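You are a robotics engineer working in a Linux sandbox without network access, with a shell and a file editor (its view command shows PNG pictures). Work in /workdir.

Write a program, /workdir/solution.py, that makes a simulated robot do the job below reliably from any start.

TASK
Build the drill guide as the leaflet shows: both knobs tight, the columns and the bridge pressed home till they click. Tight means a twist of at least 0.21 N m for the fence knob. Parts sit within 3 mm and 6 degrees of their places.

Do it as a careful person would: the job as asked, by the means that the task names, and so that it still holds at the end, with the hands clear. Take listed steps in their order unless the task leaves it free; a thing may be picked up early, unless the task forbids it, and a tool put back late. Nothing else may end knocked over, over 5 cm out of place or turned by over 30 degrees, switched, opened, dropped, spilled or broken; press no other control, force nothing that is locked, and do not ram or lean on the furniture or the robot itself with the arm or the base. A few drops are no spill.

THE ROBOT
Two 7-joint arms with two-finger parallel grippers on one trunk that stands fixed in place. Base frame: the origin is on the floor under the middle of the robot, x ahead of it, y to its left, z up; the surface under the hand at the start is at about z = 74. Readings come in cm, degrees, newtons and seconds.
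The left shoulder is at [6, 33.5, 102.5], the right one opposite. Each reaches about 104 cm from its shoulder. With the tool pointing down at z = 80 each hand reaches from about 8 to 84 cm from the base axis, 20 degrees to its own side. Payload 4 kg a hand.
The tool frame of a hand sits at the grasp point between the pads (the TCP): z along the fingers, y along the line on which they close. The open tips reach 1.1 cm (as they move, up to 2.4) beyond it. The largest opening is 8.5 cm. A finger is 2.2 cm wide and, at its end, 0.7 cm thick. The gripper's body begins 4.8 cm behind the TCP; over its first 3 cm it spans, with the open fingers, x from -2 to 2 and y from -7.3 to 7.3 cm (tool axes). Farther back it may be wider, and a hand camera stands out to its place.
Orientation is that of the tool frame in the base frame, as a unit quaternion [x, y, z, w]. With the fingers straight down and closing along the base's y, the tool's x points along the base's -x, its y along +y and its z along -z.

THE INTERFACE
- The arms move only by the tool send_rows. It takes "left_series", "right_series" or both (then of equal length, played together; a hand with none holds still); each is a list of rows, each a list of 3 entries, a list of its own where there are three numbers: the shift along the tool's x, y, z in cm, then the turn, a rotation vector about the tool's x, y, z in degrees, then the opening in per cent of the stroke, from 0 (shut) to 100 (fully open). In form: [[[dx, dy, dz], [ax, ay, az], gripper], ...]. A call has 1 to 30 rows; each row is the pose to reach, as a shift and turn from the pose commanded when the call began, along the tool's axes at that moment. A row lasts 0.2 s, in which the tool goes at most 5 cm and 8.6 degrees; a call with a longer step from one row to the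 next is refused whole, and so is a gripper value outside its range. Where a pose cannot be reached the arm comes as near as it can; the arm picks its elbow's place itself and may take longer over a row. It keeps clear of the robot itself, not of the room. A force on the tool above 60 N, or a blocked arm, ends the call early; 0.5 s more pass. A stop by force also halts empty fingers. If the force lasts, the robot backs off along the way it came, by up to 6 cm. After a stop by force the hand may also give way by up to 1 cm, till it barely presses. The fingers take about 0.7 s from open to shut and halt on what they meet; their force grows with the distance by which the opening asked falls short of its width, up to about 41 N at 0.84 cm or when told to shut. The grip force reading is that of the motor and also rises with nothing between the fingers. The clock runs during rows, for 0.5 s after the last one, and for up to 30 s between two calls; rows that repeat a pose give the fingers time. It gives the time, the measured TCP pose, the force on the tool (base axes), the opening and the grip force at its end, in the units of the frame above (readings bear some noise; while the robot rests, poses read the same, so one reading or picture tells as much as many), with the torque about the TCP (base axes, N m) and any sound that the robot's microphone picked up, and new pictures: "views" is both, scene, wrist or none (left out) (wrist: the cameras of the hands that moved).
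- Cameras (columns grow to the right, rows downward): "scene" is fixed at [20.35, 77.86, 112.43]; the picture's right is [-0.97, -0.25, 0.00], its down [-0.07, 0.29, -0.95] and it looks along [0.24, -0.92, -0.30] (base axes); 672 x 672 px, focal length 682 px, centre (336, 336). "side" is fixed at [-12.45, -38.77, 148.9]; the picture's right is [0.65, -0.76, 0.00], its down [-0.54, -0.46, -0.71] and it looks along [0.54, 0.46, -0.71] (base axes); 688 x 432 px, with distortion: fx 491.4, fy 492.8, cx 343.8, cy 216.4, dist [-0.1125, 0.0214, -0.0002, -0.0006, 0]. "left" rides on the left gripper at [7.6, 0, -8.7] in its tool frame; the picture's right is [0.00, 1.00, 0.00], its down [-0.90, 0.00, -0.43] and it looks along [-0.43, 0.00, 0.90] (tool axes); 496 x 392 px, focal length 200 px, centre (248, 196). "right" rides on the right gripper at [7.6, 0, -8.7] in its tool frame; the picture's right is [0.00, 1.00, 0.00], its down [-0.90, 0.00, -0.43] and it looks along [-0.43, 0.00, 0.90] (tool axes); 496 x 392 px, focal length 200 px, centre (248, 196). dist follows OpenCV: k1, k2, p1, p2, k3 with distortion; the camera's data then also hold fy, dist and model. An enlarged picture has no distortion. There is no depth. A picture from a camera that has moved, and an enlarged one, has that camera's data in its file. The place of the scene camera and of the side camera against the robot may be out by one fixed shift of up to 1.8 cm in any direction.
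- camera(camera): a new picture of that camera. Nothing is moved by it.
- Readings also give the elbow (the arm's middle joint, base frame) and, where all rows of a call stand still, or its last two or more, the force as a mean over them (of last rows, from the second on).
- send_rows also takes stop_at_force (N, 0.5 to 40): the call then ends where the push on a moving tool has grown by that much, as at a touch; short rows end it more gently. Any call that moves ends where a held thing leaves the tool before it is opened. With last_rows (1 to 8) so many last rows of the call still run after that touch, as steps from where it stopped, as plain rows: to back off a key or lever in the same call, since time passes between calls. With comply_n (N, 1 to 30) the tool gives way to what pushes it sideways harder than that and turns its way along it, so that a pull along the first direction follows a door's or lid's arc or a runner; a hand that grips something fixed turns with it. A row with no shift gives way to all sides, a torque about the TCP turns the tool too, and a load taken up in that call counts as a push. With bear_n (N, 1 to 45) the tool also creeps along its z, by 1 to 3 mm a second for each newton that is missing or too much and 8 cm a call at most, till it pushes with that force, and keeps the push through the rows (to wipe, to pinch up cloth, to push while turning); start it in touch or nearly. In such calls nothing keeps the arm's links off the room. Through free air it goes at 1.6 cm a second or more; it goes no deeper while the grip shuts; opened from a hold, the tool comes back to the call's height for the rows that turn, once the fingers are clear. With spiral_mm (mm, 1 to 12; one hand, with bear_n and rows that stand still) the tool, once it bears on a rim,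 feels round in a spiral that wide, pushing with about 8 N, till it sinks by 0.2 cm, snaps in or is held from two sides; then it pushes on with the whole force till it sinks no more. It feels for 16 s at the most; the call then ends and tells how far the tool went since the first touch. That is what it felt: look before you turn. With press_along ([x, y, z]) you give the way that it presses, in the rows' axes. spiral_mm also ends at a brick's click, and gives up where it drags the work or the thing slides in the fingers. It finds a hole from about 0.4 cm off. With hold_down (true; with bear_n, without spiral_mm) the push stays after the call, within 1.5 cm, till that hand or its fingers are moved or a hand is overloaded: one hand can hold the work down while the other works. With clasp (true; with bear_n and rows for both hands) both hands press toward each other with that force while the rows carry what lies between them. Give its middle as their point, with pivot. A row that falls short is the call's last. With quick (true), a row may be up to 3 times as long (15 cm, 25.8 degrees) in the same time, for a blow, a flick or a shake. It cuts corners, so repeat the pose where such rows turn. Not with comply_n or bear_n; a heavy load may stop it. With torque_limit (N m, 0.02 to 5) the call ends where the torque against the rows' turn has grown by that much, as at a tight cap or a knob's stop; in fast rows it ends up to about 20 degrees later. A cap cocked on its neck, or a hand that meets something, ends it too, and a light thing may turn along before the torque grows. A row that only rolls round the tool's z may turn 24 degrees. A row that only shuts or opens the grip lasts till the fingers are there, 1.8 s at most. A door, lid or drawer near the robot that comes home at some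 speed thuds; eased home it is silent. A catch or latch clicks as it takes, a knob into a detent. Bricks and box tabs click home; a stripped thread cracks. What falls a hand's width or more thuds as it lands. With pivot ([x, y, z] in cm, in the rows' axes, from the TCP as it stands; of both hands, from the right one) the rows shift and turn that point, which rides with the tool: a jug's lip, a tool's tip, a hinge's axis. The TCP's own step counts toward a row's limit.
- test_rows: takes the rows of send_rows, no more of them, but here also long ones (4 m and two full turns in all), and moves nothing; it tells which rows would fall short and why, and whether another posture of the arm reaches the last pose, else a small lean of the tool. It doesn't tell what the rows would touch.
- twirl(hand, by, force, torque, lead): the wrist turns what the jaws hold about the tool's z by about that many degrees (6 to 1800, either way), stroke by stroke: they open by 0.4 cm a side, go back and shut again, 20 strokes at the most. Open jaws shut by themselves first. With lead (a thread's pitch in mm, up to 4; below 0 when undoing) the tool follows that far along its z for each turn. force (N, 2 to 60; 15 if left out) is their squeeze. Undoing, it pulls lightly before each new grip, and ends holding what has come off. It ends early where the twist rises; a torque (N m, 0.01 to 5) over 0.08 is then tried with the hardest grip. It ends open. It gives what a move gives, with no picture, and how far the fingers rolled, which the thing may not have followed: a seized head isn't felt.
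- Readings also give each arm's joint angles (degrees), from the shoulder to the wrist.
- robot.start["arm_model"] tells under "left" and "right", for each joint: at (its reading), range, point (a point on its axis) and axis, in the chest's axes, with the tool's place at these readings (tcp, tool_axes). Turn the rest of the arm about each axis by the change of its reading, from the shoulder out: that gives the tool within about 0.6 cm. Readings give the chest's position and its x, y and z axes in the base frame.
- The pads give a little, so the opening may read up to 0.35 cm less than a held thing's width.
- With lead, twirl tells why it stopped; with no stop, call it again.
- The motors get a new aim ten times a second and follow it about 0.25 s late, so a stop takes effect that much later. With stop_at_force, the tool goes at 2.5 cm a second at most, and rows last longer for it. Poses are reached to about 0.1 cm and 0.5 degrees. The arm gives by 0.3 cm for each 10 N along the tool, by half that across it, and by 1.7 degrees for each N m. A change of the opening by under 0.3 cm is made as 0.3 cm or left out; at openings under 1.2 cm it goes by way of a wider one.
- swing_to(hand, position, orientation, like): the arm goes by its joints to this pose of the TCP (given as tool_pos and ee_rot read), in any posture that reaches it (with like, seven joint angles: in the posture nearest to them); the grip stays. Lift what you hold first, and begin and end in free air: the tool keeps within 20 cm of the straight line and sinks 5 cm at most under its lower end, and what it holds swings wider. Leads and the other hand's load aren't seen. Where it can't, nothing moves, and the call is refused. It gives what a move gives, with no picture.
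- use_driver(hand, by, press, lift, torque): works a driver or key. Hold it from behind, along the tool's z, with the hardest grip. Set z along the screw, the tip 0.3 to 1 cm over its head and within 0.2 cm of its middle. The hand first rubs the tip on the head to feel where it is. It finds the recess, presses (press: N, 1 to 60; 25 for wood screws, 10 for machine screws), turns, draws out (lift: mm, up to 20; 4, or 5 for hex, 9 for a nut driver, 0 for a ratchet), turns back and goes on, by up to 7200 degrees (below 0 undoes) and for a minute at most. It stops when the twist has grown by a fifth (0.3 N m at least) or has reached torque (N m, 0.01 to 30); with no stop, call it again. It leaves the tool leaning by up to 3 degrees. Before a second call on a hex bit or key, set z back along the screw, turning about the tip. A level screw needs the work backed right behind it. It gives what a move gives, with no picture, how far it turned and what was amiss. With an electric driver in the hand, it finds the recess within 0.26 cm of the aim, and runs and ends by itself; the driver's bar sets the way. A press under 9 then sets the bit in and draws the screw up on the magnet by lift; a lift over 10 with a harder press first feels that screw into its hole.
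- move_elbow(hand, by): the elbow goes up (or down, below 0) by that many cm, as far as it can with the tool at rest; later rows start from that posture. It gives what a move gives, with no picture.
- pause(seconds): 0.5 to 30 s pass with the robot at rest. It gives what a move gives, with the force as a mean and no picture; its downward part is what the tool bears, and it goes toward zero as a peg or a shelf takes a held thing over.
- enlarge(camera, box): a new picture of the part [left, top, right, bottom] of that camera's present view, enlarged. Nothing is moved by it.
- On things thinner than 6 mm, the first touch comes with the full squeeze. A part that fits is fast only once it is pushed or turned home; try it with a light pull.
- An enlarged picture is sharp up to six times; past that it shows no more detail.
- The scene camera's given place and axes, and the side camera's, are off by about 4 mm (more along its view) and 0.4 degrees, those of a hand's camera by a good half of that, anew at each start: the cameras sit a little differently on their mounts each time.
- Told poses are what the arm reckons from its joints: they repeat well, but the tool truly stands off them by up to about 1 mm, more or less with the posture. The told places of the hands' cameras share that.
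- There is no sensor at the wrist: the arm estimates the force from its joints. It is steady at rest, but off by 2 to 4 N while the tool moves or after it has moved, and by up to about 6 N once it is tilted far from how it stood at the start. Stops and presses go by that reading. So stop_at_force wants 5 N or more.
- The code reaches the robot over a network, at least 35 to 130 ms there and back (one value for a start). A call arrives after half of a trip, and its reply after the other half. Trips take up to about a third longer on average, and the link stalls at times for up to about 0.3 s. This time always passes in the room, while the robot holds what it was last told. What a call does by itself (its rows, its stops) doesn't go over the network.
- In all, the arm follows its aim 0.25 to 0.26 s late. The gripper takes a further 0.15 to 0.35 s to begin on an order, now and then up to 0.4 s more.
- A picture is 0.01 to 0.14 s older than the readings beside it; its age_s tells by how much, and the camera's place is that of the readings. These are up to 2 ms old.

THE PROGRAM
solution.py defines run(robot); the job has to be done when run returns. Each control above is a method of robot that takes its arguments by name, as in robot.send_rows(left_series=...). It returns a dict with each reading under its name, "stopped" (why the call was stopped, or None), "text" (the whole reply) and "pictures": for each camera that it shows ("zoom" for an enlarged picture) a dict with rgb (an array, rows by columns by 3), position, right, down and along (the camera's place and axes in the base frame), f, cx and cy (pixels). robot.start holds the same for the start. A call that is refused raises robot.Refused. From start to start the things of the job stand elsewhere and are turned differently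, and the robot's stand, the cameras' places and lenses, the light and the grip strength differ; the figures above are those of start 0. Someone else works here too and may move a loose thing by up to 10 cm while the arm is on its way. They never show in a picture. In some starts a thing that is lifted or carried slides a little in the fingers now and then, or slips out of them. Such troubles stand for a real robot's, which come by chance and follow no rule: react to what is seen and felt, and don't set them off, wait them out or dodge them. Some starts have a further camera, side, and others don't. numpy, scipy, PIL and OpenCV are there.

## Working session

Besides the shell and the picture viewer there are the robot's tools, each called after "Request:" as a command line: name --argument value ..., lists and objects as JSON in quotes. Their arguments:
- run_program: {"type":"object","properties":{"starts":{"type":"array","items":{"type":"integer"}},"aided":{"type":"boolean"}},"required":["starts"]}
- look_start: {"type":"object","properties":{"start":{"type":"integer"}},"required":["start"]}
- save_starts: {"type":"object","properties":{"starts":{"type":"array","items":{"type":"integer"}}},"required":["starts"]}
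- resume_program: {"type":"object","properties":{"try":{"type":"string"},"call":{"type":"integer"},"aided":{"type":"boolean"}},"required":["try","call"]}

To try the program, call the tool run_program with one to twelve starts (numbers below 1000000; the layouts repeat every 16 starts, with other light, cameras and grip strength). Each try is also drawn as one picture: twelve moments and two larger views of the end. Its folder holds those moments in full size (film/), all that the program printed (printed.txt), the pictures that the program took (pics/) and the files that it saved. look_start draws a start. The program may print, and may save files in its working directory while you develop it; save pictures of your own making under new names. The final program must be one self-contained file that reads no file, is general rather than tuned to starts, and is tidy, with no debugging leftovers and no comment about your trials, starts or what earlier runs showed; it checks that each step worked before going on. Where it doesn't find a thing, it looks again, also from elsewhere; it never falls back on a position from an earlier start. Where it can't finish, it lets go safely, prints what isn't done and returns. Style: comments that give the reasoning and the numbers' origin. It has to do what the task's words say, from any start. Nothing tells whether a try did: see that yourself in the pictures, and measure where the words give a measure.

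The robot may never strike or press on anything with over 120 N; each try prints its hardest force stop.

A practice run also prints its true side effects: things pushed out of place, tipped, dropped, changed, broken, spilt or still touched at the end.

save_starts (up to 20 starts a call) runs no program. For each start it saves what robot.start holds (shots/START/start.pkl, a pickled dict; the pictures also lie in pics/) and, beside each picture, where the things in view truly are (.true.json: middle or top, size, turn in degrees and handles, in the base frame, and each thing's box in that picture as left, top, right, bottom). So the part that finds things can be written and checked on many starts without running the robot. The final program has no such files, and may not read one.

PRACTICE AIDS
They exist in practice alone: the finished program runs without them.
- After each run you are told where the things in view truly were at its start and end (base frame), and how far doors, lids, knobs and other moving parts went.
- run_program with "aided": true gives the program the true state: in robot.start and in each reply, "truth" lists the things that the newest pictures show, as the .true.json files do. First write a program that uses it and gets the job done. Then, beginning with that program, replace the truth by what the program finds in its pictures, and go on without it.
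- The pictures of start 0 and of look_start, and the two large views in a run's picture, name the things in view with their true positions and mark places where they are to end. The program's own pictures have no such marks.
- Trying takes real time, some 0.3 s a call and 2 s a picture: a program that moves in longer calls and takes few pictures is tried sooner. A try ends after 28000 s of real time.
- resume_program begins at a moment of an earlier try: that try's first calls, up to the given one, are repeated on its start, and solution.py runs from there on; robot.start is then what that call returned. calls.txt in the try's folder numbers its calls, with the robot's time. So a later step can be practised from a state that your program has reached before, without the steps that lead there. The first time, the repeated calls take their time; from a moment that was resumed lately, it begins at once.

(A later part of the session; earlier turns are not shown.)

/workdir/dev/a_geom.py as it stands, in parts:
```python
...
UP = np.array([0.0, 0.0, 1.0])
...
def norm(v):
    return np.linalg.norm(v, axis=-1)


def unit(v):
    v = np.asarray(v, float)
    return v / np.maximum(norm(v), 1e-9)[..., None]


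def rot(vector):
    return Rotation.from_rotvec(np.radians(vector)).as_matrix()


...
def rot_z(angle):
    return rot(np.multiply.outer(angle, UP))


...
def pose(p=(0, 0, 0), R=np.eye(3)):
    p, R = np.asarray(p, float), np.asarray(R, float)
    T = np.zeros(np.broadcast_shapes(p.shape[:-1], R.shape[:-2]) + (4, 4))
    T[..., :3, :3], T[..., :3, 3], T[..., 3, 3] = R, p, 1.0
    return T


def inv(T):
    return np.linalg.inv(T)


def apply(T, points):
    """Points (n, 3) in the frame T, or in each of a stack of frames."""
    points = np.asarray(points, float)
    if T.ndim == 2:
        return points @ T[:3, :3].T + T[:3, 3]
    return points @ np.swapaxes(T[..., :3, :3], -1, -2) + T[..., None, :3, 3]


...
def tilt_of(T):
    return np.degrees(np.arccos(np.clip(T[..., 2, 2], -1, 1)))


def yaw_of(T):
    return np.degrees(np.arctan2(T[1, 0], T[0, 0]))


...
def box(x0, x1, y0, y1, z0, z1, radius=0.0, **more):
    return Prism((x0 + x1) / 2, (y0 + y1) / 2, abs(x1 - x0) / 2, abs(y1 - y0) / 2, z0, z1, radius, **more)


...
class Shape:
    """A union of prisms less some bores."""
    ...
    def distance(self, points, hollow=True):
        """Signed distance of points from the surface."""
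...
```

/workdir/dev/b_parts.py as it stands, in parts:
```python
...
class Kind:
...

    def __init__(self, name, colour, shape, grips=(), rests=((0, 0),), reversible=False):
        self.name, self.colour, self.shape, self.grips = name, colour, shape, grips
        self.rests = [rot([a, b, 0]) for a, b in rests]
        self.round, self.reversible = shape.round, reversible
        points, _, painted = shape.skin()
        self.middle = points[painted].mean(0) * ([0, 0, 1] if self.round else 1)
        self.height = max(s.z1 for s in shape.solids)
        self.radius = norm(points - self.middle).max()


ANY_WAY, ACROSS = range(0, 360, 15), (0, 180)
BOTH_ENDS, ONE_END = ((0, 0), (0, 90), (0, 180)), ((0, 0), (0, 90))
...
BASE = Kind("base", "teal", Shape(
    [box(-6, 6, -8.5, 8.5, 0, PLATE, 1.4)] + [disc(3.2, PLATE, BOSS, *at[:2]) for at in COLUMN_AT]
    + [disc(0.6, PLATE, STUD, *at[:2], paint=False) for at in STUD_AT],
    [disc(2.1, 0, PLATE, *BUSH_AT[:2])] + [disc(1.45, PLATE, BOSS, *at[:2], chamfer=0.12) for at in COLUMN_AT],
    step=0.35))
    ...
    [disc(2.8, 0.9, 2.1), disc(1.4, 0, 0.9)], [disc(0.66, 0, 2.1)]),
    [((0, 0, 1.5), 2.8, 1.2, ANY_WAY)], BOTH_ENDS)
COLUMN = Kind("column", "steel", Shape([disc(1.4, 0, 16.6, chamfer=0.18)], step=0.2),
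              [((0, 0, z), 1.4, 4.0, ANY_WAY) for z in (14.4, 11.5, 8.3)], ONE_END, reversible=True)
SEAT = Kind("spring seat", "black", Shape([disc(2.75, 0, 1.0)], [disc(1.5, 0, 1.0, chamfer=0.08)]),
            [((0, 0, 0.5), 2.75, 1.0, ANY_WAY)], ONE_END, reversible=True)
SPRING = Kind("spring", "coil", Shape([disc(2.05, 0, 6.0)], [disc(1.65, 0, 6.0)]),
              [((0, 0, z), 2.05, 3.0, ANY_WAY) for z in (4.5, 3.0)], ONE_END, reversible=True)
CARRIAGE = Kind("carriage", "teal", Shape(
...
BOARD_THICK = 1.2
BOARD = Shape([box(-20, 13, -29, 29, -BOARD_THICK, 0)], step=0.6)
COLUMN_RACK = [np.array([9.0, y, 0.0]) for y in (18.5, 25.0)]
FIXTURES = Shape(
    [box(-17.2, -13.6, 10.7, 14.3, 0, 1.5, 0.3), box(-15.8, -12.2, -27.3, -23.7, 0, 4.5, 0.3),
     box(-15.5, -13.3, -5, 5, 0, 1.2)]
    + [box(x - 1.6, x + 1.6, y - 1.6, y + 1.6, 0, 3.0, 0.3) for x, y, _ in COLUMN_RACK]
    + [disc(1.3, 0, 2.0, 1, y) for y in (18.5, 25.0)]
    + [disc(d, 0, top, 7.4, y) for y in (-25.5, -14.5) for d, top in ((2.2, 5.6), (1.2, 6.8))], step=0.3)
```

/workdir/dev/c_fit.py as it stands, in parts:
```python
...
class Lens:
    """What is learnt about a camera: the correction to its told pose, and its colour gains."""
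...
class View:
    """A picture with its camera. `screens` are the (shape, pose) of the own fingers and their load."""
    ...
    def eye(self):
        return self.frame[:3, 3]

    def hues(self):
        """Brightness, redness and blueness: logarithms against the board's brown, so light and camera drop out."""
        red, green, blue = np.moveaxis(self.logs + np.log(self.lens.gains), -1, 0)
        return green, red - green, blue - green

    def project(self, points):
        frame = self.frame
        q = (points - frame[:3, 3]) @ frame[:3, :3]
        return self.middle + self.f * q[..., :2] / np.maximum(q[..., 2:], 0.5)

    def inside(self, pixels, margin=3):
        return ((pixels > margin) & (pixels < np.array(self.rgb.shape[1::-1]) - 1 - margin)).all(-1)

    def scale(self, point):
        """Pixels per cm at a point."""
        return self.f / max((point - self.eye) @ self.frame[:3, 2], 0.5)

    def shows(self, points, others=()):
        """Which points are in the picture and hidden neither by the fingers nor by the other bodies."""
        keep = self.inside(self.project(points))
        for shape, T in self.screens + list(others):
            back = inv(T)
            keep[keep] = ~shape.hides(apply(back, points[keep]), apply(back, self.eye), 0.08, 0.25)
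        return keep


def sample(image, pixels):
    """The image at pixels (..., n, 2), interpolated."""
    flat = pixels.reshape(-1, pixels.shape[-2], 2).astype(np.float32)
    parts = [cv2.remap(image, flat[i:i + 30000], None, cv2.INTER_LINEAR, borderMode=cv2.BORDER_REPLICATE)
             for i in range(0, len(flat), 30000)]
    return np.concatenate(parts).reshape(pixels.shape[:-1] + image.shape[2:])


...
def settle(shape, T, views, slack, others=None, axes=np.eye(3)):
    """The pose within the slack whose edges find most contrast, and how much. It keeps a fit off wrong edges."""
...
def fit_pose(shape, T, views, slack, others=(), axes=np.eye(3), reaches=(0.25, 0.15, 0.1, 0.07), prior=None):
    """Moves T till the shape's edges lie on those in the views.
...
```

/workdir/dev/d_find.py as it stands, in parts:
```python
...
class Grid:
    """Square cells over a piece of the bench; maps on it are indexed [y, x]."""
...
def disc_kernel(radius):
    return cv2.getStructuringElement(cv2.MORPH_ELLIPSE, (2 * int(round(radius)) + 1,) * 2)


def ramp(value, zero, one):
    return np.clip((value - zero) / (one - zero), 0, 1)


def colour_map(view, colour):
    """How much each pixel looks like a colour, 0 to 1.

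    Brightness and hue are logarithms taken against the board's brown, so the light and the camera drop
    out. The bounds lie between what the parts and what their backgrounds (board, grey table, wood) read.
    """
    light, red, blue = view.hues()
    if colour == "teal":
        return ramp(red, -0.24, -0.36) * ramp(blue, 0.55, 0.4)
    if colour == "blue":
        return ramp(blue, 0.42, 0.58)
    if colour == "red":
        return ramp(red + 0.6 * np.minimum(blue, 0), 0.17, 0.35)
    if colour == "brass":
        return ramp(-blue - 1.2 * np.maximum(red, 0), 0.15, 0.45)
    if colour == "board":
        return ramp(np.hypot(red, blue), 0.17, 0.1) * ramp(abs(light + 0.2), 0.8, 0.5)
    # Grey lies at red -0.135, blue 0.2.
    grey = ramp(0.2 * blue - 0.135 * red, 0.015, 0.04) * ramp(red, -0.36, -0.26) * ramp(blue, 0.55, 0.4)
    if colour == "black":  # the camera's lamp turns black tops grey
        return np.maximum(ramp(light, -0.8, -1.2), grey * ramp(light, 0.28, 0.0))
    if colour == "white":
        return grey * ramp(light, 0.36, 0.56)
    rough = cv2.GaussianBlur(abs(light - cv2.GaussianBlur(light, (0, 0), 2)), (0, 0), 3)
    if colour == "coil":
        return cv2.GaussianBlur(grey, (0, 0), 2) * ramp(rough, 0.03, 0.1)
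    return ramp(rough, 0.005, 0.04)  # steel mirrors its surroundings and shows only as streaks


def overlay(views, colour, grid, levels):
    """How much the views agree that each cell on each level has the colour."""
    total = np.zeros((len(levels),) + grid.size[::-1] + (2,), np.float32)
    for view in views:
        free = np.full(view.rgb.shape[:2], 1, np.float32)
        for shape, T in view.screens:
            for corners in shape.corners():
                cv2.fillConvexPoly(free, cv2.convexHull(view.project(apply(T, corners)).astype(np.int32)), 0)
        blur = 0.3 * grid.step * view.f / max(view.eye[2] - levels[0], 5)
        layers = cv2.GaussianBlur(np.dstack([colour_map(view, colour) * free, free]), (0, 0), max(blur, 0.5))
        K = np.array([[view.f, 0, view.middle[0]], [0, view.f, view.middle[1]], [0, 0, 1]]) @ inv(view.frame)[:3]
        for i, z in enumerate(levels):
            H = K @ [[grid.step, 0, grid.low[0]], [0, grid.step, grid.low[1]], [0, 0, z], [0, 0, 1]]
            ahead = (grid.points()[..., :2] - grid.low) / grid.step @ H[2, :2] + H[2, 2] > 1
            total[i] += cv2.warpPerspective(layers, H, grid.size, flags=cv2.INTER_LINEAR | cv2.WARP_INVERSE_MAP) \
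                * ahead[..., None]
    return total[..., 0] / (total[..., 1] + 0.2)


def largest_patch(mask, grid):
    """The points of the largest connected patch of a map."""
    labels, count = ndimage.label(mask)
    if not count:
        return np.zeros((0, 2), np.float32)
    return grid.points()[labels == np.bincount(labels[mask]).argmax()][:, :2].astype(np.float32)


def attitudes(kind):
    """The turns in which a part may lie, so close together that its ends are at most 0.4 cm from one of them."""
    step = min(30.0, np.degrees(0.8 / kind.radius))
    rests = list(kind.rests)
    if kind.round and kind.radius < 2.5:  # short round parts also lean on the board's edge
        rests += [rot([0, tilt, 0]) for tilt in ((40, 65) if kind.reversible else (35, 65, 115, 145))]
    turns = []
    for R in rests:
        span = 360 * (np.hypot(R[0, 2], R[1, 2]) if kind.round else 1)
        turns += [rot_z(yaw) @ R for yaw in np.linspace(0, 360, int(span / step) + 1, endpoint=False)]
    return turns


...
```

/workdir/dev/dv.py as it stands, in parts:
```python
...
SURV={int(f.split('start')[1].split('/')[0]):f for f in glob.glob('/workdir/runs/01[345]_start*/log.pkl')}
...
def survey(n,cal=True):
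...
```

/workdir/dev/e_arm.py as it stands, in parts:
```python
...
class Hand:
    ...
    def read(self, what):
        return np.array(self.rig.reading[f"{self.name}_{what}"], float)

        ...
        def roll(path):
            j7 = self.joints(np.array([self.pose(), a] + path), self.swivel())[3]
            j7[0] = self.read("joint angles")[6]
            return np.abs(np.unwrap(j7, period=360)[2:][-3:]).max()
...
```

View /workdir/m1.png

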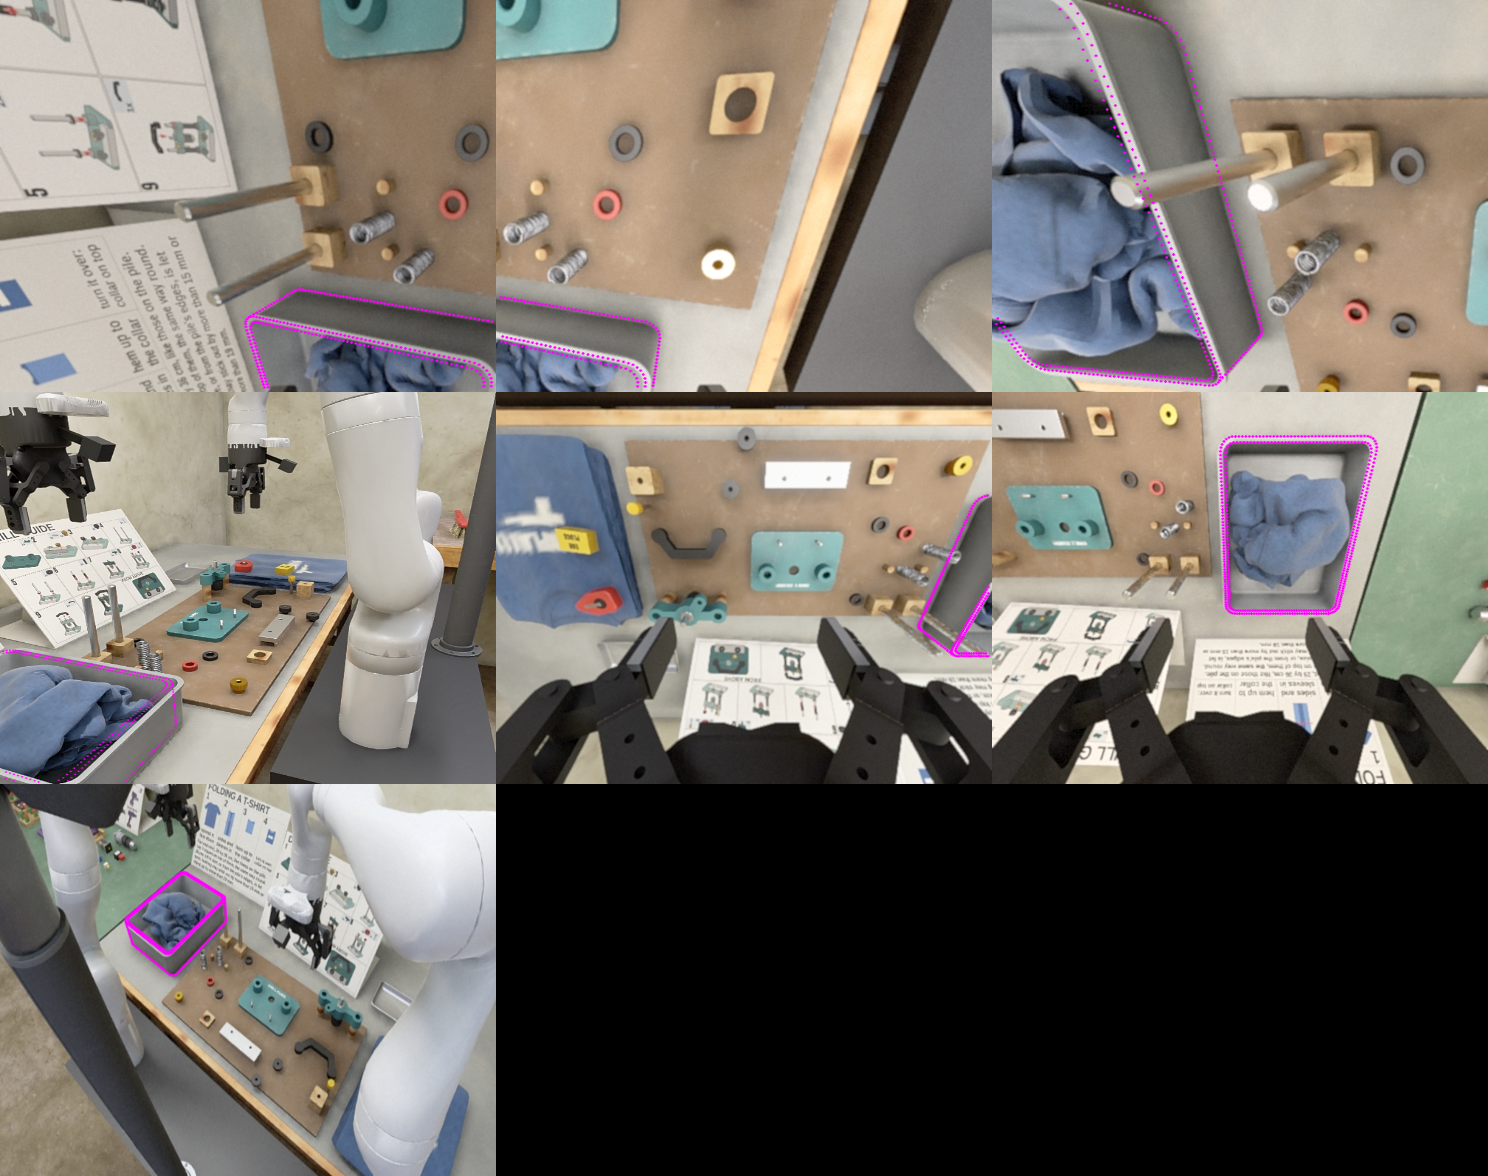

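```bash
cd /workdir/dev; python - <<'EOF'
s=open('d_find.py').read()
s=s[:s.index('def attitudes(')]
s=s.replace('''    """How much each pixel looks like a colour, 0 to 1.

    Brightness and hue are logarithms taken against the board's brown, so the light and the camera drop
    out. The bounds lie between what the parts and what their backgrounds (board, grey table, wood) read.
    """
    light, red, blue = view.hues()
''','''    """How much each pixel looks like a colour, 0 to 1.

    The bounds lie between what the parts read and what their backgrounds (board, grey table, wood) read.
    """
    light, red, blue = view.hues()
    if colour == "bright":
        return ramp(light, -0.5, 1.0)
    if colour == "edge":
        return ramp(np.hypot(*np.gradient(light)), 0.02, 0.12)
''')
s=s.replace('''    for view in views:
        free = np.full''','''    cells = (grid.points()[..., :2] - grid.low) / grid.step
    for view in views:
        free = np.full''').replace('''            ahead = (grid.points()[..., :2] - grid.low) / grid.step @ H[2, :2] + H[2, 2] > 1
            total[i] += cv2.warpPerspective(layers, H, grid.size, flags=cv2.INTER_LINEAR | cv2.WARP_INVERSE_MAP) \\
                * ahead[..., None]
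''','''            ahead = cells @ H[2, :2] + H[2, 2] > 1
            seen = cv2.warpPerspective(layers, H, grid.size, flags=cv2.INTER_LINEAR | cv2.WARP_INVERSE_MAP)
            total[i] += seen * ahead[..., None]
''')
s=s[:s.index('def largest_patch(')]
s+='''def patches(mask, grid, least):
    """The points (x, y) of each connected patch of a map that covers `least` square cm, largest first."""
    labels, _ = ndimage.label(mask)
    sizes = np.bincount(labels[mask], minlength=1) * grid.step ** 2
    return [grid.points()[labels == k][:, :2].astype(np.float32) for k in np.argsort(-sizes) if sizes[k] > least]


def rectangle(points, z):
    """The pose and half sizes of the least rectangle round points, turned by under 45 degrees."""
    centre, size, turn = cv2.minAreaRect(points)
    quarters = round(turn / 90)
    return pose([*centre, z], rot_z(turn - 90 * quarters)), np.roll(size, quarters) / 2


def best_match(image, grid, points, signs, spots, yaws):
    """The level pose, of those at the spots, in which the points cover most of a map; and how much."""
    merits = np.array([image.ravel()[grid.cells(spots[:, None] + points @ rot_z(yaw).T)] @ signs for yaw in yaws])
    turn, spot = np.unravel_index(merits.argmax(), merits.shape)
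    return pose(spots[spot], rot_z(yaws[turn])), merits.max() / len(points)


def attitudes(kind):
    """The turns in which a part may lie, so close together that its ends are at most 0.5 cm from one of them."""
    step = min(30.0, np.degrees(1.0 / kind.radius))
    rests = list(kind.rests)
    if kind.round and kind.radius < 2.5:  # short round parts also lean on the board's edge
        rests += [rot([0, tilt, 0]) for tilt in ((40, 65) if kind.reversible else (35, 65, 115, 145))]
    turns = []
    for R in rests:
        span = 360 * (np.hypot(R[0, 2], R[1, 2]) if kind.round else 1)
        turns += [rot_z(yaw) @ R for yaw in np.linspace(0, 360, int(span / step) + 1, endpoint=False)]
    return turns


def spread(points, count):
    return points[np.random.default_rng(0).permutation(len(points))[:count]]


def likeness(kind, T, views, others):
    """How well the part's colour fills its outline and ends there, 0 to 1."""
    points, normals, painted = kind.shape.skin()
    points, normals = apply(T, points[painted]), normals[painted] @ T[:3, :3].T
    fill, spill = [], [0.0]
    for view in views:
        facing = spread(points[(unit(view.eye - points) * normals).sum(1) > 0.3], 80)
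        facing = facing[view.shows(facing, others)]
        if len(facing) > 5:
            colour, outline = colour_map(view, kind.colour), view.covered([(kind.shape, T)])
            apart = cv2.distanceTransform(1 - outline, cv2.DIST_L2, 3) / view.scale(facing[0])
            fill += list(sample(colour, view.project(facing)[None])[0])
            spill += list(spread(colour[(apart > 0.15) & (apart < 0.6) & (view.covered(view.screens + others) == 0)], len(facing)))
    return np.mean(fill) * (1 - np.mean(spill)) ** 2 if fill else 0.0


def refit(kind, T, views, others, shift=0.5, rise=0.3, turn=14.0):
    """Fits a part from a guess. Gives its pose and a score, 0 to 1, from both edges and colour."""
    turn = min(turn, np.degrees(1.2 * shift / kind.radius))
    slack = (shift, shift, rise, turn, turn, turn)
    T, _ = settle(kind.shape, T, views, slack, others)
    T, support = fit_pose(kind.shape, T, views, slack, others)
    return T, support * np.sqrt(likeness(kind, T, views, others) if kind is not COLUMN else 0.6)


class Part:
    def __init__(self, kind, T, score=1.0):
        self.kind, self.T, self.score = kind, T, score

    @property
    def body(self):
        return self.kind.shape, self.T

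    @property
    def middle(self):
        return apply(self.T, self.kind.middle)

    def overlaps(self, other):
        mine = spread(apply(self.T, self.kind.shape.skin()[0]), 200)
        return (other.kind.shape.distance(apply(inv(other.T), mine), False) < 0.05).mean() > 0.15


class Bench:
    """Where everything is: the base with what is built on it, the loose parts, and what stands round them."""

    def __init__(self, table):
        self.grid = Grid((12, -70), (95, 70), 0.15)
        self.table = table
        self.floor = np.full(self.grid.size[::-1], table + BOARD_THICK, np.float32)  # table and board
        self.clutter = np.zeros_like(self.floor)  # heights of the things that are no part of the job
        self.base = self.board = None
        self.fixed, self.loose = [], []
        self.built = []  # (kind, pose in the base's frame)

    def bodies(self, without=()):
        guide = [] if self.base is None else [(BASE, np.eye(4))] + self.built
        return (self.fixed + [(kind.shape, self.base @ seat) for kind, seat in guide]
                + [part.body for part in self.loose if part not in without])

    def heights(self, without=()):
        return self.grid.heights(self.bodies(without), np.maximum(self.floor, self.clutter))

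    def guesses(self, kind, views, grid, others):
        """Poses in which the part, lying on the bench, would fill a patch of its colour. Best first."""
        floor, rise = self.floor.min(), 0.6
        levels = floor + rise * np.arange(int((kind.height + 5) / rise))
        volume = overlay(views, kind.colour, grid, levels)
        # The colour of things already known says nothing about this one.
        known = self.grid.heights(others, self.clutter).ravel()[self.grid.cells(grid.points())]
        volume[levels[:, None, None] < known] *= 0.3

        def coloured(points):
            level = np.clip((points[..., 2] - floor) / rise + 0.5, 0, len(volume) - 1).astype(np.int32)
            return volume.ravel()[level * volume[0].size + grid.cells(points)].mean(-1)

        skin, normals, painted = kind.shape.skin()
        hint = cv2.dilate(volume.max(0), disc_kernel(min(kind.radius / 2, 2) / grid.step))
        every = 1 if kind.radius < 3 else 2
        spots, found = grid.points()[::every, ::every][hint[::every, ::every] > 0.4], []
        grounds = self.floor, self.grid.heights(others, self.floor)
        for R in attitudes(kind) if len(spots) else ():
            points, facing = (skin - kind.middle) @ R.T, normals @ R[2]
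            inner, under = spread(points[painted & (facing > -0.3)], 24), spread(points[facing < -0.3], 30)
            # Just outside the outline the colour should be gone; this tells a part from a wide patch.
            outer = points + 0.8 * unit((normals @ R.T) * [1, 1, 0])
            clear = kind.shape.distance(outer @ R + kind.middle, False) > 0.6
            outer = spread(outer[painted & (abs(facing) < 0.8) & clear], 24)
            cells, lowest = self.grid.cells(spots[:, None] + under), floor - points[:, 2].min()
            bare, raised = (np.maximum((g.ravel()[cells] - under[:, 2]).max(1), lowest) for g in grounds)
            on_top = (raised > bare + 0.3) & (raised < bare + 2.5)
            at = np.vstack([spots + np.outer(bare, UP), (spots + np.outer(raised, UP))[on_top]])
            merit = coloured(at[:, None] + inner) - 0.7 * coloured(at[:, None] + outer)
            for _ in range(6):
                best = merit.argmax()
                if merit[best] > 0.1:
                    found.append(Part(kind, pose(at[best] - R @ kind.middle, R), merit[best]))
                    merit[norm(at - at[best]) < min(kind.radius, 2.5)] = -1
        # At each of the best places, the best turn or two for every way of lying.
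        places = []
        for part in sorted(found, key=lambda p: -p.score):
            place = next((p for p in places if norm(p[0].middle - part.middle) < 2.2), None)
            if place is None:
                places.append([part])
            elif sum(abs(tilt_of(p.T) - tilt_of(part.T)) < 10 for p in place) < 2 and part.score > place[0].score / 2:
                place.append(part)
        return [part.T for place in places[:3 + 2 * kind.count] for part in place[:12]]

    def search(self, kind, views, grid, without=(), more=()):
        """Every way in which the views might show such a part on the grid, best first."""
        others = self.bodies(without)
        starts = list(more) + (self.guesses(kind, views, grid, others) if kind is not COLUMN or not more else [])
        return sorted((Part(kind, *refit(kind, T, views, others)) for T in starts), key=lambda p: -p.score)

    def find_board(self, views):
        grid = Grid(self.base[:2, 3] - [35, 45], self.base[:2, 3] + [35, 45], 0.3)
        brown = (overlay(views, "board", grid, [self.base[2, 3]])[0] > 0.45).astype(np.uint8)
        brown = cv2.morphologyEx(brown, cv2.MORPH_OPEN, disc_kernel(4))  # drops the table's wooden edge
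        for points in patches(brown > 0, grid, 700)[:1]:
            T = rectangle(points, self.base[2, 3])[0] @ pose([-BOARD.solids[0].centre[0], 0, 0])
            slack = (1.5, 1.5, 0.01, 0.01, 0.01, 2.0)
            whole = Shape(BOARD.solids + FIXTURES.solids, step=0.4)
            self.board, support = fit_pose(whole, settle(whole, T, views, slack)[0], views, slack)
            self.table = self.board[2, 3] - BOARD_THICK
            self.floor = self.grid.heights([(BOARD, self.board)], self.table)
            self.fixed = [(FIXTURES, self.board)]
            return support
        return 0.0

    def find_clutter(self, views):
        """The leaflet behind the board, and the laundry and its tub at the sides."""
        grid = Grid(self.board[:2, 3] - [25, 62], self.board[:2, 3] + [50, 62], 0.25)
        # The leaflet's foot is a straight step from grey to white on the table; from there it leans back.
        strip = np.array([(x, y, 0) for x in (-2, -1, -0.3, 0.5, 1.2, 2) for y in range(-15, 16)])
        spots = apply(self.board, [(x, 0, 0) for x in np.arange(16.5, 40, 0.25)])
        foot, step = best_match(overlay(views, "bright", grid, [self.table])[0], grid, strip, np.sign(strip[:, 0]),
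                                spots, np.arange(-20, 21, 1.0))
        behind = apply(inv(foot), self.grid.points())[..., 0]
        self.clutter = np.where(behind > 0, self.table + np.minimum(LEAFLET_SLOPE * behind + 0.3, LEAFLET_HEIGHT), 0)
        self.debug = foot, step
        # Shirts lie piled with things on top, or heaped in a tub whose rim is a sharp outline at its height.
        rims = overlay(views, "edge", grid, [self.table + TUB.solids[0].z1])[0]
        rim = TUB.solids[0].outline(1.0)[0]
        heaps = []
        for points in patches(overlay(views, "blue", grid, [self.table + 3.5])[0] > 0.6, grid, 60):
            T, half = rectangle(points, self.table)
            spots = Grid(T[:2, 3] - 12, T[:2, 3] + 12, 0.5).points().reshape(-1, 3) + self.table * UP
            tub, _ = best_match(rims, grid, rim, np.ones(len(rim)), spots, np.arange(-9, 10, 1.5))
            slack = (0.6, 0.6, 0.01, 0.01, 0.01, 1.5)
            tub, support = fit_pose(TUB, settle(TUB, tub, views, slack)[0], views, slack)
            self.debug += (tub, support, T, half)
            if support > 0.2:
                self.fixed.append((TUB, tub))
                heaps.append((TUB_HEAP, tub))
            else:
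                heaps.append((Shape([box(-half[0], half[0], -half[1], half[1], 0, PILE_HEIGHT)]), T))
        self.clutter = self.grid.heights(heaps, self.clutter)

    def find_parts(self, kinds, views):
        """Adds the parts of these kinds that are missing from the list; look-alikes are sought together."""
        grid = Grid(self.board[:2, 3] - [25, 38], self.board[:2, 3] + [35, 40], 0.3)
        found = []
        for kind in kinds:
            racked = [self.board @ pose(at) for at in COLUMN_RACK if kind is COLUMN]
            found += self.search(kind, views, grid, more=racked) if self.missing(kind) else []
        self.debug = found
        for part in sorted(found, key=lambda p: -p.score):
            if self.missing(part.kind) and part.score > 0.1 and not any(part.overlaps(p) for p in self.loose):
                self.loose.append(part)

    def missing(self, kind):
        return kind.count - sum(p.kind is kind for p in self.loose) - sum(k is kind for k, _ in self.built)
'''
s=s.replace('''        free = np.full(view.rgb.shape[:2], 1, np.float32)
        for shape, T in view.screens:
            for corners in shape.corners():
                cv2.fillConvexPoly(free, cv2.convexHull(view.project(apply(T, corners)).astype(np.int32)), 0)
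''','''        free = np.float32(1) - view.covered(view.screens)
''')
open('d_find.py','w').write(s)
s=open('c_fit.py').read()
s=s.replace('''    def shows(self''','''    def covered(self, bodies):
        """A mask of the pixels that the bodies take up."""
        mask = np.zeros(self.rgb.shape[:2], np.uint8)
        for shape, T in bodies:
            for corners in shape.corners():
                cv2.fillConvexPoly(mask, cv2.convexHull(np.rint(self.project(apply(T, corners))).astype(np.int32)), 1)
        return mask

    def shows(self''')
open('c_fit.py','w').write(s)
s=open('b_parts.py').read()
s=s.replace("rests=((0, 0),), reversible=False):","rests=((0, 0),), reversible=False, count=1):").replace("self.name, self.colour, self.shape, self.grips = name, colour, shape, grips","self.name, self.colour, self.shape, self.grips, self.count = name, colour, shape, grips, count")
s=s.replace("2.8, 1.2, ANY_WAY)], BOTH_ENDS)","2.8, 1.2, ANY_WAY)], BOTH_ENDS, count=2)")
s=s.replace("8.3)], ONE_END, reversible=True)","8.3)], ONE_END, reversible=True, count=2)").replace("2.75, 1.0, ANY_WAY)], ONE_END, reversible=True)","2.75, 1.0, ANY_WAY)], ONE_END, reversible=True, count=2)").replace("3.0)], ONE_END, reversible=True)","3.0)], ONE_END, reversible=True, count=2)")
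s+='''
# What else stands on the bench, with heights from the table's top.
TUB = Shape([box(-15.1, 15.1, -11.6, 11.6, 0, 8.5, 2.0)], [box(-14.4, 14.4, -10.9, 10.9, 0.5, 8.5, 1.4)], step=0.6)
TUB_HEAP = Shape([box(-12, 12, -9, 9, 0, 14.5, 4.0)])
PILE_HEIGHT, LEAFLET_HEIGHT, LEAFLET_SLOPE = 7.0, 26.0, 1.2
'''
open('b_parts.py','w').write(s)
EOF
cat > t8.py <<'EOF'
from dv import *
for n in map(int,sys.argv[1:]):
    d,V,T=survey(n); B=d['B']; views=V['survey']
    b=Bench(74.); t0=time.time()
    sv=[View(d['start']['pictures'][h],Lens()) for h in('left','right')]
    R=b.search(BASE,sv,Grid((25,-35),(75,35),.3))
    print(n,'base %.1fs'%(time.time()-t0),[('%.2f'%p.score,p.T[:3,3]-B,round(yaw_of(p.T))) for p in R[:3]])
    b.base=T; t0=time.time()
    s=b.find_board(views+V['start']); print('  board %.2f'%s,b.board[:3,3]-B,yaw_of(b.board),'%.1fs'%(time.time()-t0)); t0=time.time()
    b.find_clutter(views+V['start']); D=b.debug
    print('  foot',D[0][:3,3]-B,yaw_of(D[0]).round(),'%.3f'%D[1],'%.1fs'%(time.time()-t0))
    for i in range(2,len(D),4): print('  tub',D[i][:3,3]-B,yaw_of(D[i]).round(1),'%.2f'%D[i+1],'patch',D[i+2][:2,3]-B[:2],D[i+3])
EOF
python t8.py 16 17 18 19 20 21 22 23 24 25 26 27 28 30 31
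```

```text
16 base 0.8s [('0.41', array([ 0.38,  0.04, -0.59]), 0), ('0.35', array([ 0.09, -0.  , -0.48]), 4), ('0.14', array([ 0.32,  2.52, -0.25]), 0)]
  board 0.37 [ 0.09  0.14 -0.05] 0.05489247099313737 0.5s
  foot [25.34  0.17 -0.05] -9.0 0.067 0.3s
  tub [  8.96 -25.02  -1.24] -1.0 0.15 patch [ -3.03 -33.54] [14.12  2.48]
17 base 0.8s [('0.62', array([ 0.28, -0.11, -0.34]), 0), ('0.62', array([ 0.28, -0.11, -0.34]), 0), ('0.21', array([ 0.29,  2.21, -0.33]), 0)]
  board 0.45 [-0.07 -0.   -0.05] 0.13521638758096946 0.4s
  foot [29.43  0.06 -0.05] -1.0 0.090 0.3s
  tub [ -4.15 -41.11  -1.24] -6.7 0.18 patch [ -4.52 -37.88] [15.1   6.69]
  tub [ -4.   -41.39  -1.24] -3.1 0.19 patch [-14.57 -49.  ] [5.  4.5]
18 base 0.7s [('0.54', array([-0.02, -0.1 ,  0.21]), 0), ('0.31', array([ 0.01, -0.12, -0.15]), 179), ('0.16', array([ 0.05, -2.29, -0.31]), 180)]
  board 0.40 [-0.03 -0.09 -0.04] 0.010878125925972745 0.4s
  foot [21.97 -0.08 -0.04] 7.0 0.078 0.4s
  tub [  9.86 -44.81  -1.24] -0.2 0.16 patch [ -2.44 -46.02] [17.56 14.43]
  tub [10.01 44.44 -1.23] 0.1 0.30 patch [ 1.12 42.79] [7.04 4.25]
19 base 0.7s [('0.34', array([0.12, 0.04, 0.05]), -180), ('0.22', array([-0.18,  0.09,  0.12]), -177), ('0.12', array([1.98, 0.3 , 0.09]), -19)]
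  board 0.44 [ 0.   -0.04 -0.04] 0.020203618041147405 0.5s
  foot [30.5  -0.03 -0.04] 1.0 0.092 0.4s
  tub [ -8.41 -41.3   -1.25] 0.7 0.22 patch [ -4.12 -38.07] [15.47  6.72]
  tub [ 3.37 43.75 -1.25] -0.1 0.39 patch [-0.01 45.87] [7.13 8.98]
20 base 0.7s [('0.42', array([0.09, 0.02, 0.16]), -1), ('0.37', array([0.11, 0.09, 0.2 ]), -2), ('0.13', array([-3.11,  0.09,  0.03]), 179)]
  board 0.45 [ 0.09 -0.03 -0.04] -0.11143743943662834 0.4s
  foot [25.34 -0.08 -0.04] 3.0 0.081 0.3s
  tub [ -4.58 -43.36  -1.24] -1.3 0.15 patch [ -4.57 -33.78] [15.2   2.77]
21 base 0.8s [('0.50', array([ 0.17, -0.32, -0.11]), 0), ('0.30', array([ 0.11,  0.07, -0.33]), 180), ('0.13', array([ 2.87, -0.32,  0.25]), -3)]
  board 0.40 [ 0.02 -0.01 -0.04] 0.1252560467918001 0.5s
  foot [23.27  0.04 -0.04] 2.0 0.112 0.4s
  tub [ -0.76 -40.58  -1.25] 3.1 0.23 patch [ -3.59 -41.22] [16.07 10.13]
  tub [13.1  43.66 -1.25] -0.2 0.30 patch [ 2.47 46.21] [10.24  9.37]
  tub [ -3.18 -41.17  -1.25] 1.7 0.26 patch [-12.96 -52.7 ] [5.27 8.06]
22 base 0.6s [('0.55', array([ 0.52, -0.04, -0.28]), 0), ('0.53', array([ 0.49, -0.08, -0.15]), 0), ('0.19', array([ 0.45, -2.46,  0.14]), 0)]
  board 0.33 [-0.01 -0.01  0.01] -0.01581657640110926 0.4s
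  foot [27.74 -0.02  0.01] -2.0 0.100 0.3s
  tub [ -5.38 -25.19  -1.19] 0.5 0.13 patch [ -4.02 -33.24] [15.28  2.22]
23 base 0.7s [('0.56', array([-0.02,  0.07,  0.11]), 0), ('0.56', array([-0.01,  0.07,  0.13]), 0), ('0.20', array([ 0.06,  3.04, -0.13]), 0)]
  board 0.44 [-0.04  0.05 -0.05] 0.09778706348540672 0.5s
  foot [24.71  0.09 -0.05] 3.0 0.090 0.3s
  tub [  6.4  -24.47  -1.25] 6.0 0.12 patch [ -4.45 -32.84] [15.32  2.78]
24 base 0.6s [('0.56', array([ 0.21,  0.23, -0.32]), 0), ('0.35', array([ 0.16,  0.19, -0.16]), 180), ('0.16', array([ 0.19,  3.91, -0.18]), 0)]
  board 0.40 [-0.05  0.06 -0.07] 0.16623716218277054 0.4s
  foot [21.7   0.12 -0.07] 6.0 0.077 0.3s
  tub [ -6.92 -24.76  -1.27] 0.3 0.15 patch [ -4.5  -32.57] [15.16  2.86]
25 base 0.7s [('0.55', array([-0.14,  0.09, -0.15]), 0), ('0.36', array([-0.15,  0.09, -0.15]), 180), ('0.17', array([-0.17, -2.33, -0.04]), 2)]
  board 0.40 [-0.    0.09 -0.04] 0.4392925652463138 0.4s
  foot [24.25  0.27 -0.04] 7.0 0.082 0.3s
  tub [  0.46 -40.97  -1.24] 0.8 0.21 patch [ -3.63 -45.16] [15.88 14.  ]
  tub [ 3.23 43.73 -1.24] 0.4 0.45 patch [ 1.17 45.05] [7.81 8.34]
26 base 0.7s [('0.35', array([-0.07,  0.11,  0.2 ]), 180), ('0.35', array([-0.07,  0.11,  0.2 ]), 180), ('0.16', array([-0.07,  3.11,  0.3 ]), 0)]
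  board 0.38 [ 0.08  0.03 -0.06] 0.08344680361382388 0.4s
  foot [21.58  0.06 -0.06] -4.0 0.083 0.3s
  tub [ -7.29 -24.98  -1.26] 1.6 0.14 patch [ -3.92 -32.85] [14.75  1.88]
27 base 0.6s [('0.54', array([-0.07, -0.14,  0.07]), 0), ('0.54', array([-0.08, -0.13,  0.09]), 0), ('0.18', array([ 0.22,  2.48, -0.52]), 0)]
  board 0.40 [ 0.05  0.06 -0.07] -0.16695196263207668 0.4s
  foot [21.8  -0.   -0.07] -4.0 0.072 0.3s
  tub [ -9.19 -40.97  -1.28] 0.6 0.21 patch [ -5.47 -45.16] [14.69 14.09]
  tub [ 2.81 43.83 -1.27] -0.0 0.45 patch [ 1.88 46.38] [8.26 9.44]
28 base 0.7s [('0.55', array([-0.08,  0.27, -0.09]), 0), ('0.55', array([-0.08,  0.27, -0.09]), 0), ('0.15', array([-0.09,  3.52, -0.  ]), 0)]
  board 0.34 [-0.02  0.09 -0.06] 0.3591006077627264 0.5s
  foot [21.98  0.23 -0.06] 4.0 0.087 0.3s
  tub [ -7.99 -42.78  -1.26] 0.6 0.15 patch [ -5.25 -32.84] [14.29  2.67]
30 base 0.6s [('0.47', array([-0.12, -0.19,  0.15]), 0), ('0.28', array([-0.14, -0.17,  0.16]), 180), ('0.15', array([2.2 , 0.03, 0.19]), -22)]
  board 0.46 [-0.06  0.04 -0.07] 0.037442772503381204 0.4s
  foot [31.44  0.06 -0.07] -1.0 0.088 0.2s
31 base 0.5s [('0.55', array([ 0.08, -0.36,  0.01]), 0), ('0.55', array([ 0.07, -0.36,  0.02]), 0), ('0.17', array([ 0.3 ,  2.51, -0.44]), -1)]
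  board 0.44 [-0.01  0.01 -0.06] 0.005338997499751267 0.4s
  foot [29.49  0.01 -0.06] 1.0 0.088 0.3s
  tub [  7.45 -40.82  -1.27] 1.6 0.17 patch [ -4.44 -36.27] [15.1   5.13]
  tub [ 2.72 43.78 -1.26] -0.2 0.43 patch [ 1.23 43.11] [7.93 4.96]
```

```bash
cd /workdir/dev; cat > t9.py <<'EOF'
from dv import *
for n in sorted(SURV):
    d,V,T=survey(n); B=d['B']; out=[]
    for name,P in dict(pile=[(x,y,2.7) for x in range(-18,-9) for y in range(-42,-34)],heap=[(x,y,7) for x in range(-2,8) for y in range(40,48)],table=[(x,y,-1.2) for x in range(15,20) for y in range(-10,10)],base=[(x,y,1.2) for x in range(-3,0) for y in range(-7,7)]).items():
        P=np.array(P)+B; c=[]
        for v in V['survey']+V['start']:
            k=v.inside(v.project(P))
            if k.sum()>3: c.append(sample(np.dstack(v.hues()),v.project(P[k])[None])[0])
        c=np.vstack(c); out.append('%s r%s b%s'%(name,np.percentile(c[:,1],[20,80]),np.percentile(c[:,2],[10,50,90])))
    print(n,*out)
EOF
python t9.py
```

```text
16 pile r[-0.4  -0.32] b[0.46 0.5  0.54] heap r[-0.36 -0.32] b[0.49 0.51 0.57] table r[-0.13 -0.13] b[0.16 0.17 0.18] base r[-0.55 -0.4 ] b[0.22 0.23 0.24]
17 pile r[-0.41 -0.35] b[0.49 0.54 0.55] heap r[-0.35 -0.31] b[0.48 0.52 0.56] table r[-0.17 -0.14] b[0.17 0.19 0.2 ] base r[-0.56 -0.44] b[0.24 0.24 0.26]
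18 pile r[-0.39 -0.32] b[0.5  0.54 0.57] heap r[-0.35 -0.32] b[0.48 0.52 0.56] table r[-0.14 -0.13] b[0.17 0.19 0.21] base r[-0.54 -0.4 ] b[0.24 0.25 0.26]
19 pile r[-0.41 -0.34] b[0.49 0.54 0.56] heap r[-0.38 -0.34] b[0.49 0.53 0.56] table r[-0.16 -0.14] b[0.18 0.19 0.21] base r[-0.58 -0.42] b[0.24 0.25 0.26]
20 pile r[-0.41 -0.34] b[0.47 0.53 0.55] heap r[-0.36 -0.32] b[0.47 0.5  0.54] table r[-0.15 -0.14] b[0.17 0.18 0.19] base r[-0.55 -0.42] b[0.22 0.23 0.24]
21 pile r[-0.4  -0.33] b[0.52 0.55 0.58] heap r[-0.37 -0.32] b[0.5  0.54 0.57] table r[-0.14 -0.12] b[0.17 0.18 0.2 ] base r[-0.58 -0.4 ] b[0.24 0.25 0.27]
22 pile r[-0.39 -0.33] b[0.46 0.51 0.53] heap r[-0.35 -0.31] b[0.47 0.51 0.53] table r[-0.13 -0.12] b[0.16 0.17 0.18] base r[-0.55 -0.4 ] b[0.22 0.22 0.24]
23 pile r[-0.39 -0.34] b[0.48 0.51 0.54] heap r[-0.36 -0.32] b[0.47 0.51 0.55] table r[-0.57 -0.12] b[0.15 0.18 0.22] base r[-0.56 -0.41] b[0.23 0.23 0.24]
24 pile r[-0.39 -0.34] b[0.48 0.51 0.54] heap r[-0.36 -0.31] b[0.47 0.51 0.54] table r[-0.14 -0.13] b[0.16 0.17 0.18] base r[-0.57 -0.43] b[0.22 0.23 0.24]
25 pile r[-0.4  -0.34] b[0.52 0.56 0.58] heap r[-0.37 -0.32] b[0.47 0.52 0.57] table r[-0.16 -0.15] b[0.18 0.19 0.2 ] base r[-0.57 -0.42] b[0.25 0.25 0.26]
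26 pile r[-0.38 -0.32] b[0.45 0.49 0.51] heap r[-0.33 -0.29] b[0.46 0.49 0.52] table r[-0.13 -0.1 ] b[0.15 0.16 0.17] base r[-0.54 -0.43] b[0.21 0.22 0.23]
27 pile r[-0.42 -0.33] b[0.49 0.55 0.57] heap r[-0.37 -0.32] b[0.5  0.53 0.59] table r[-0.15 -0.13] b[0.17 0.19 0.23] base r[-0.56 -0.43] b[0.23 0.24 0.26]
28 pile r[-0.41 -0.32] b[0.46 0.52 0.54] heap r[-0.37 -0.32] b[0.47 0.51 0.56] table r[-0.13 -0.12] b[0.11 0.17 0.18] base r[-0.57 -0.43] b[0.22 0.23 0.24]
30 pile r[-0.38 -0.31] b[0.45 0.49 0.53] heap r[-0.35 -0.3 ] b[0.47 0.51 0.55] table r[-0.13 -0.12] b[0.16 0.18 0.2 ] base r[-0.56 -0.4 ] b[0.21 0.22 0.25]
31 pile r[-0.4  -0.34] b[0.49 0.53 0.55] heap r[-0.37 -0.33] b[0.48 0.52 0.58] table r[-0.15 -0.14] b[0.16 0.18 0.19] base r[-0.56 -0.44] b[0.22 0.24 0.25]
```

```bash
cd /workdir/dev; python - <<'EOF'
s=open('d_find.py').read()
s=s.replace("ramp(red, -0.24, -0.36) * ramp(blue, 0.55, 0.4)","ramp(red, -0.24, -0.36) * ramp(blue, 0.43, 0.33)").replace("return ramp(blue, 0.42, 0.58)","return ramp(blue, 0.33, 0.43)").replace("ramp(red, -0.36, -0.26) * ramp(blue, 0.55, 0.4)","ramp(red, -0.36, -0.26) * ramp(blue, 0.46, 0.36)")
s=s.replace('''    if colour == "edge":
        return ramp(np.hypot(*np.gradient(light)), 0.02, 0.12)
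''','''    if colour == "ridge":  # a line lighter than both its sides
        return ramp(light - cv2.morphologyEx(light, cv2.MORPH_OPEN, disc_kernel(view.f / 40)), 0.05, 0.3)
''')
s=s.replace('''overlay(views, "edge", grid, [self.table + TUB.solids[0].z1])[0]
        rim = TUB.solids[0].outline(1.0)[0]
''','''overlay(views, "ridge", grid, [self.table + TUB.solids[0].z1])[0]
        wall, outward = TUB.solids[0].outline(1.0)
        rim, signs = np.vstack([wall - k * outward for k in (0.35, -0.7, 1.4)]), np.repeat([2, -1, -1], len(wall))
''').replace("tub, _ = best_match(rims, grid, rim, np.ones(len(rim)), spots,","tub, merit = best_match(rims, grid, rim, signs, spots,").replace("self.debug += (tub, support, T, half)","self.debug += (tub, (merit,support), T, half)")
open('d_find.py','w').write(s)
EOF
sed -i "s/'%.2f'%D\[i+1\]/'%.2f %.2f'%D[i+1]/" t8.py; python t8.py 16 17 18 19 20 21 22 23 24 25 26 27 28 30 31 | grep tub
```

```text
  tub [ -0.06 -40.32  -1.25] 3.4 0.09 0.19 patch [ -2.53 -45.86] [17.38 15.  ]
  tub [-4.84 43.74 -1.26] 0.2 0.15 0.38 patch [ 3.47 48.27] [11.38 11.38]
  tub [ -8.75 -41.21  -1.25] 0.4 0.06 0.23 patch [ -2.85 -46.02] [17.18 15.24]
  tub [ 2.66 43.66 -1.24] -0.0 0.23 0.41 patch [ 2.81 48.46] [11.3  11.26]
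  tub [  0.02 -56.04  -1.24] -0.2 0.06 0.14 patch [ -2.5  -45.97] [17.77 15.22]
  tub [ 3.22 43.69 -1.26] -0.1 0.23 0.44 patch [ 3.34 48.54] [11.38 11.88]
  tub [ -0.93 -40.64  -1.23] 3.9 0.06 0.19 patch [ -2.75 -46.04] [17.25 15.  ]
  tub [ 3.37 44.55 -1.25] -0.1 0.18 0.43 patch [ 2.76 48.03] [11.43 10.45]
  tub [  5.22 -40.26  -1.24] 5.9 0.05 0.16 patch [ -2.91 -45.9 ] [17.25 14.88]
  tub [ 2.76 43.77 -1.26] 0.0 0.15 0.43 patch [ 3.47 48.22] [11.12 11.5 ]
  tub [ -0.16 -40.55  -1.25] 3.1 0.07 0.22 patch [ -2.39 -45.66] [17.27 15.12]
  tub [ 2.79 43.7  -1.27] 0.0 0.24 0.42 patch [ 3.4  47.24] [11.38 10.5 ]
  tub [  4.86 -40.37  -1.19] 5.7 0.05 0.16 patch [ -2.48 -45.77] [17.36 14.99]
  tub [ 3.18 43.88 -1.18] 0.3 0.20 0.44 patch [ 0.49 49.49] [14.  12.5]
  tub [ -4.29 -40.75  -1.25] 2.8 0.07 0.22 patch [ -2.79 -45.7 ] [17.25 15.  ]
  tub [ 2.53 43.92 -1.26] 0.0 0.19 0.34 patch [ 2.81 47.81] [11.31 10.11]
  tub [  0.85 -40.26  -1.27] 3.6 0.09 0.21 patch [ -2.84 -45.36] [16.94 14.88]
  tub [ 3.15 43.86 -1.28] 0.2 0.19 0.49 patch [ 2.71 47.89] [11.43 10.43]
  tub [ -0.68 -40.59  -1.25] 3.8 0.09 0.20 patch [ -2.25 -45.79] [17.25 14.88]
  tub [ 3.23 43.73 -1.25] 0.4 0.22 0.46 patch [ 3.25 46.84] [11.25 10.  ]
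  tub [ -0.09 -40.56  -1.26] 4.3 0.08 0.19 patch [ -2.7 -45.6] [17.21 15.  ]
  tub [ 2.57 43.75 -1.26] 0.4 0.17 0.41 patch [ 2.85 47.45] [11.27  9.91]
  tub [ -0.63 -40.64  -1.26] 4.9 0.06 0.17 patch [ -3.2  -45.69] [17.   14.75]
  tub [ 2.81 43.83 -1.27] -0.0 0.16 0.45 patch [ 3.55 48.43] [11.25 11.63]
  tub [  4.83 -40.03  -1.26] 5.2 0.06 0.16 patch [ -3.27 -45.41] [17.   14.75]
  tub [ 2.68 43.76 -1.27] -0.2 0.17 0.40 patch [ 2.55 47.98] [11.49 10.67]
  tub [ -0.28 -40.74  -1.26] 4.5 0.05 0.19 patch [ -2.54 -45.69] [17.16 14.9 ]
  tub [-5.06 43.67 -1.27] -0.1 0.19 0.38 patch [ 3.44 47.17] [11.25 10.38]
  tub [ -0.09 -40.76  -1.26] 3.7 0.07 0.20 patch [ -2.93 -45.72] [17.1 15.1]
  tub [ 2.71 43.77 -1.25] -0.2 0.20 0.43 patch [ 3.62 48.01] [11.12 10.25]
```

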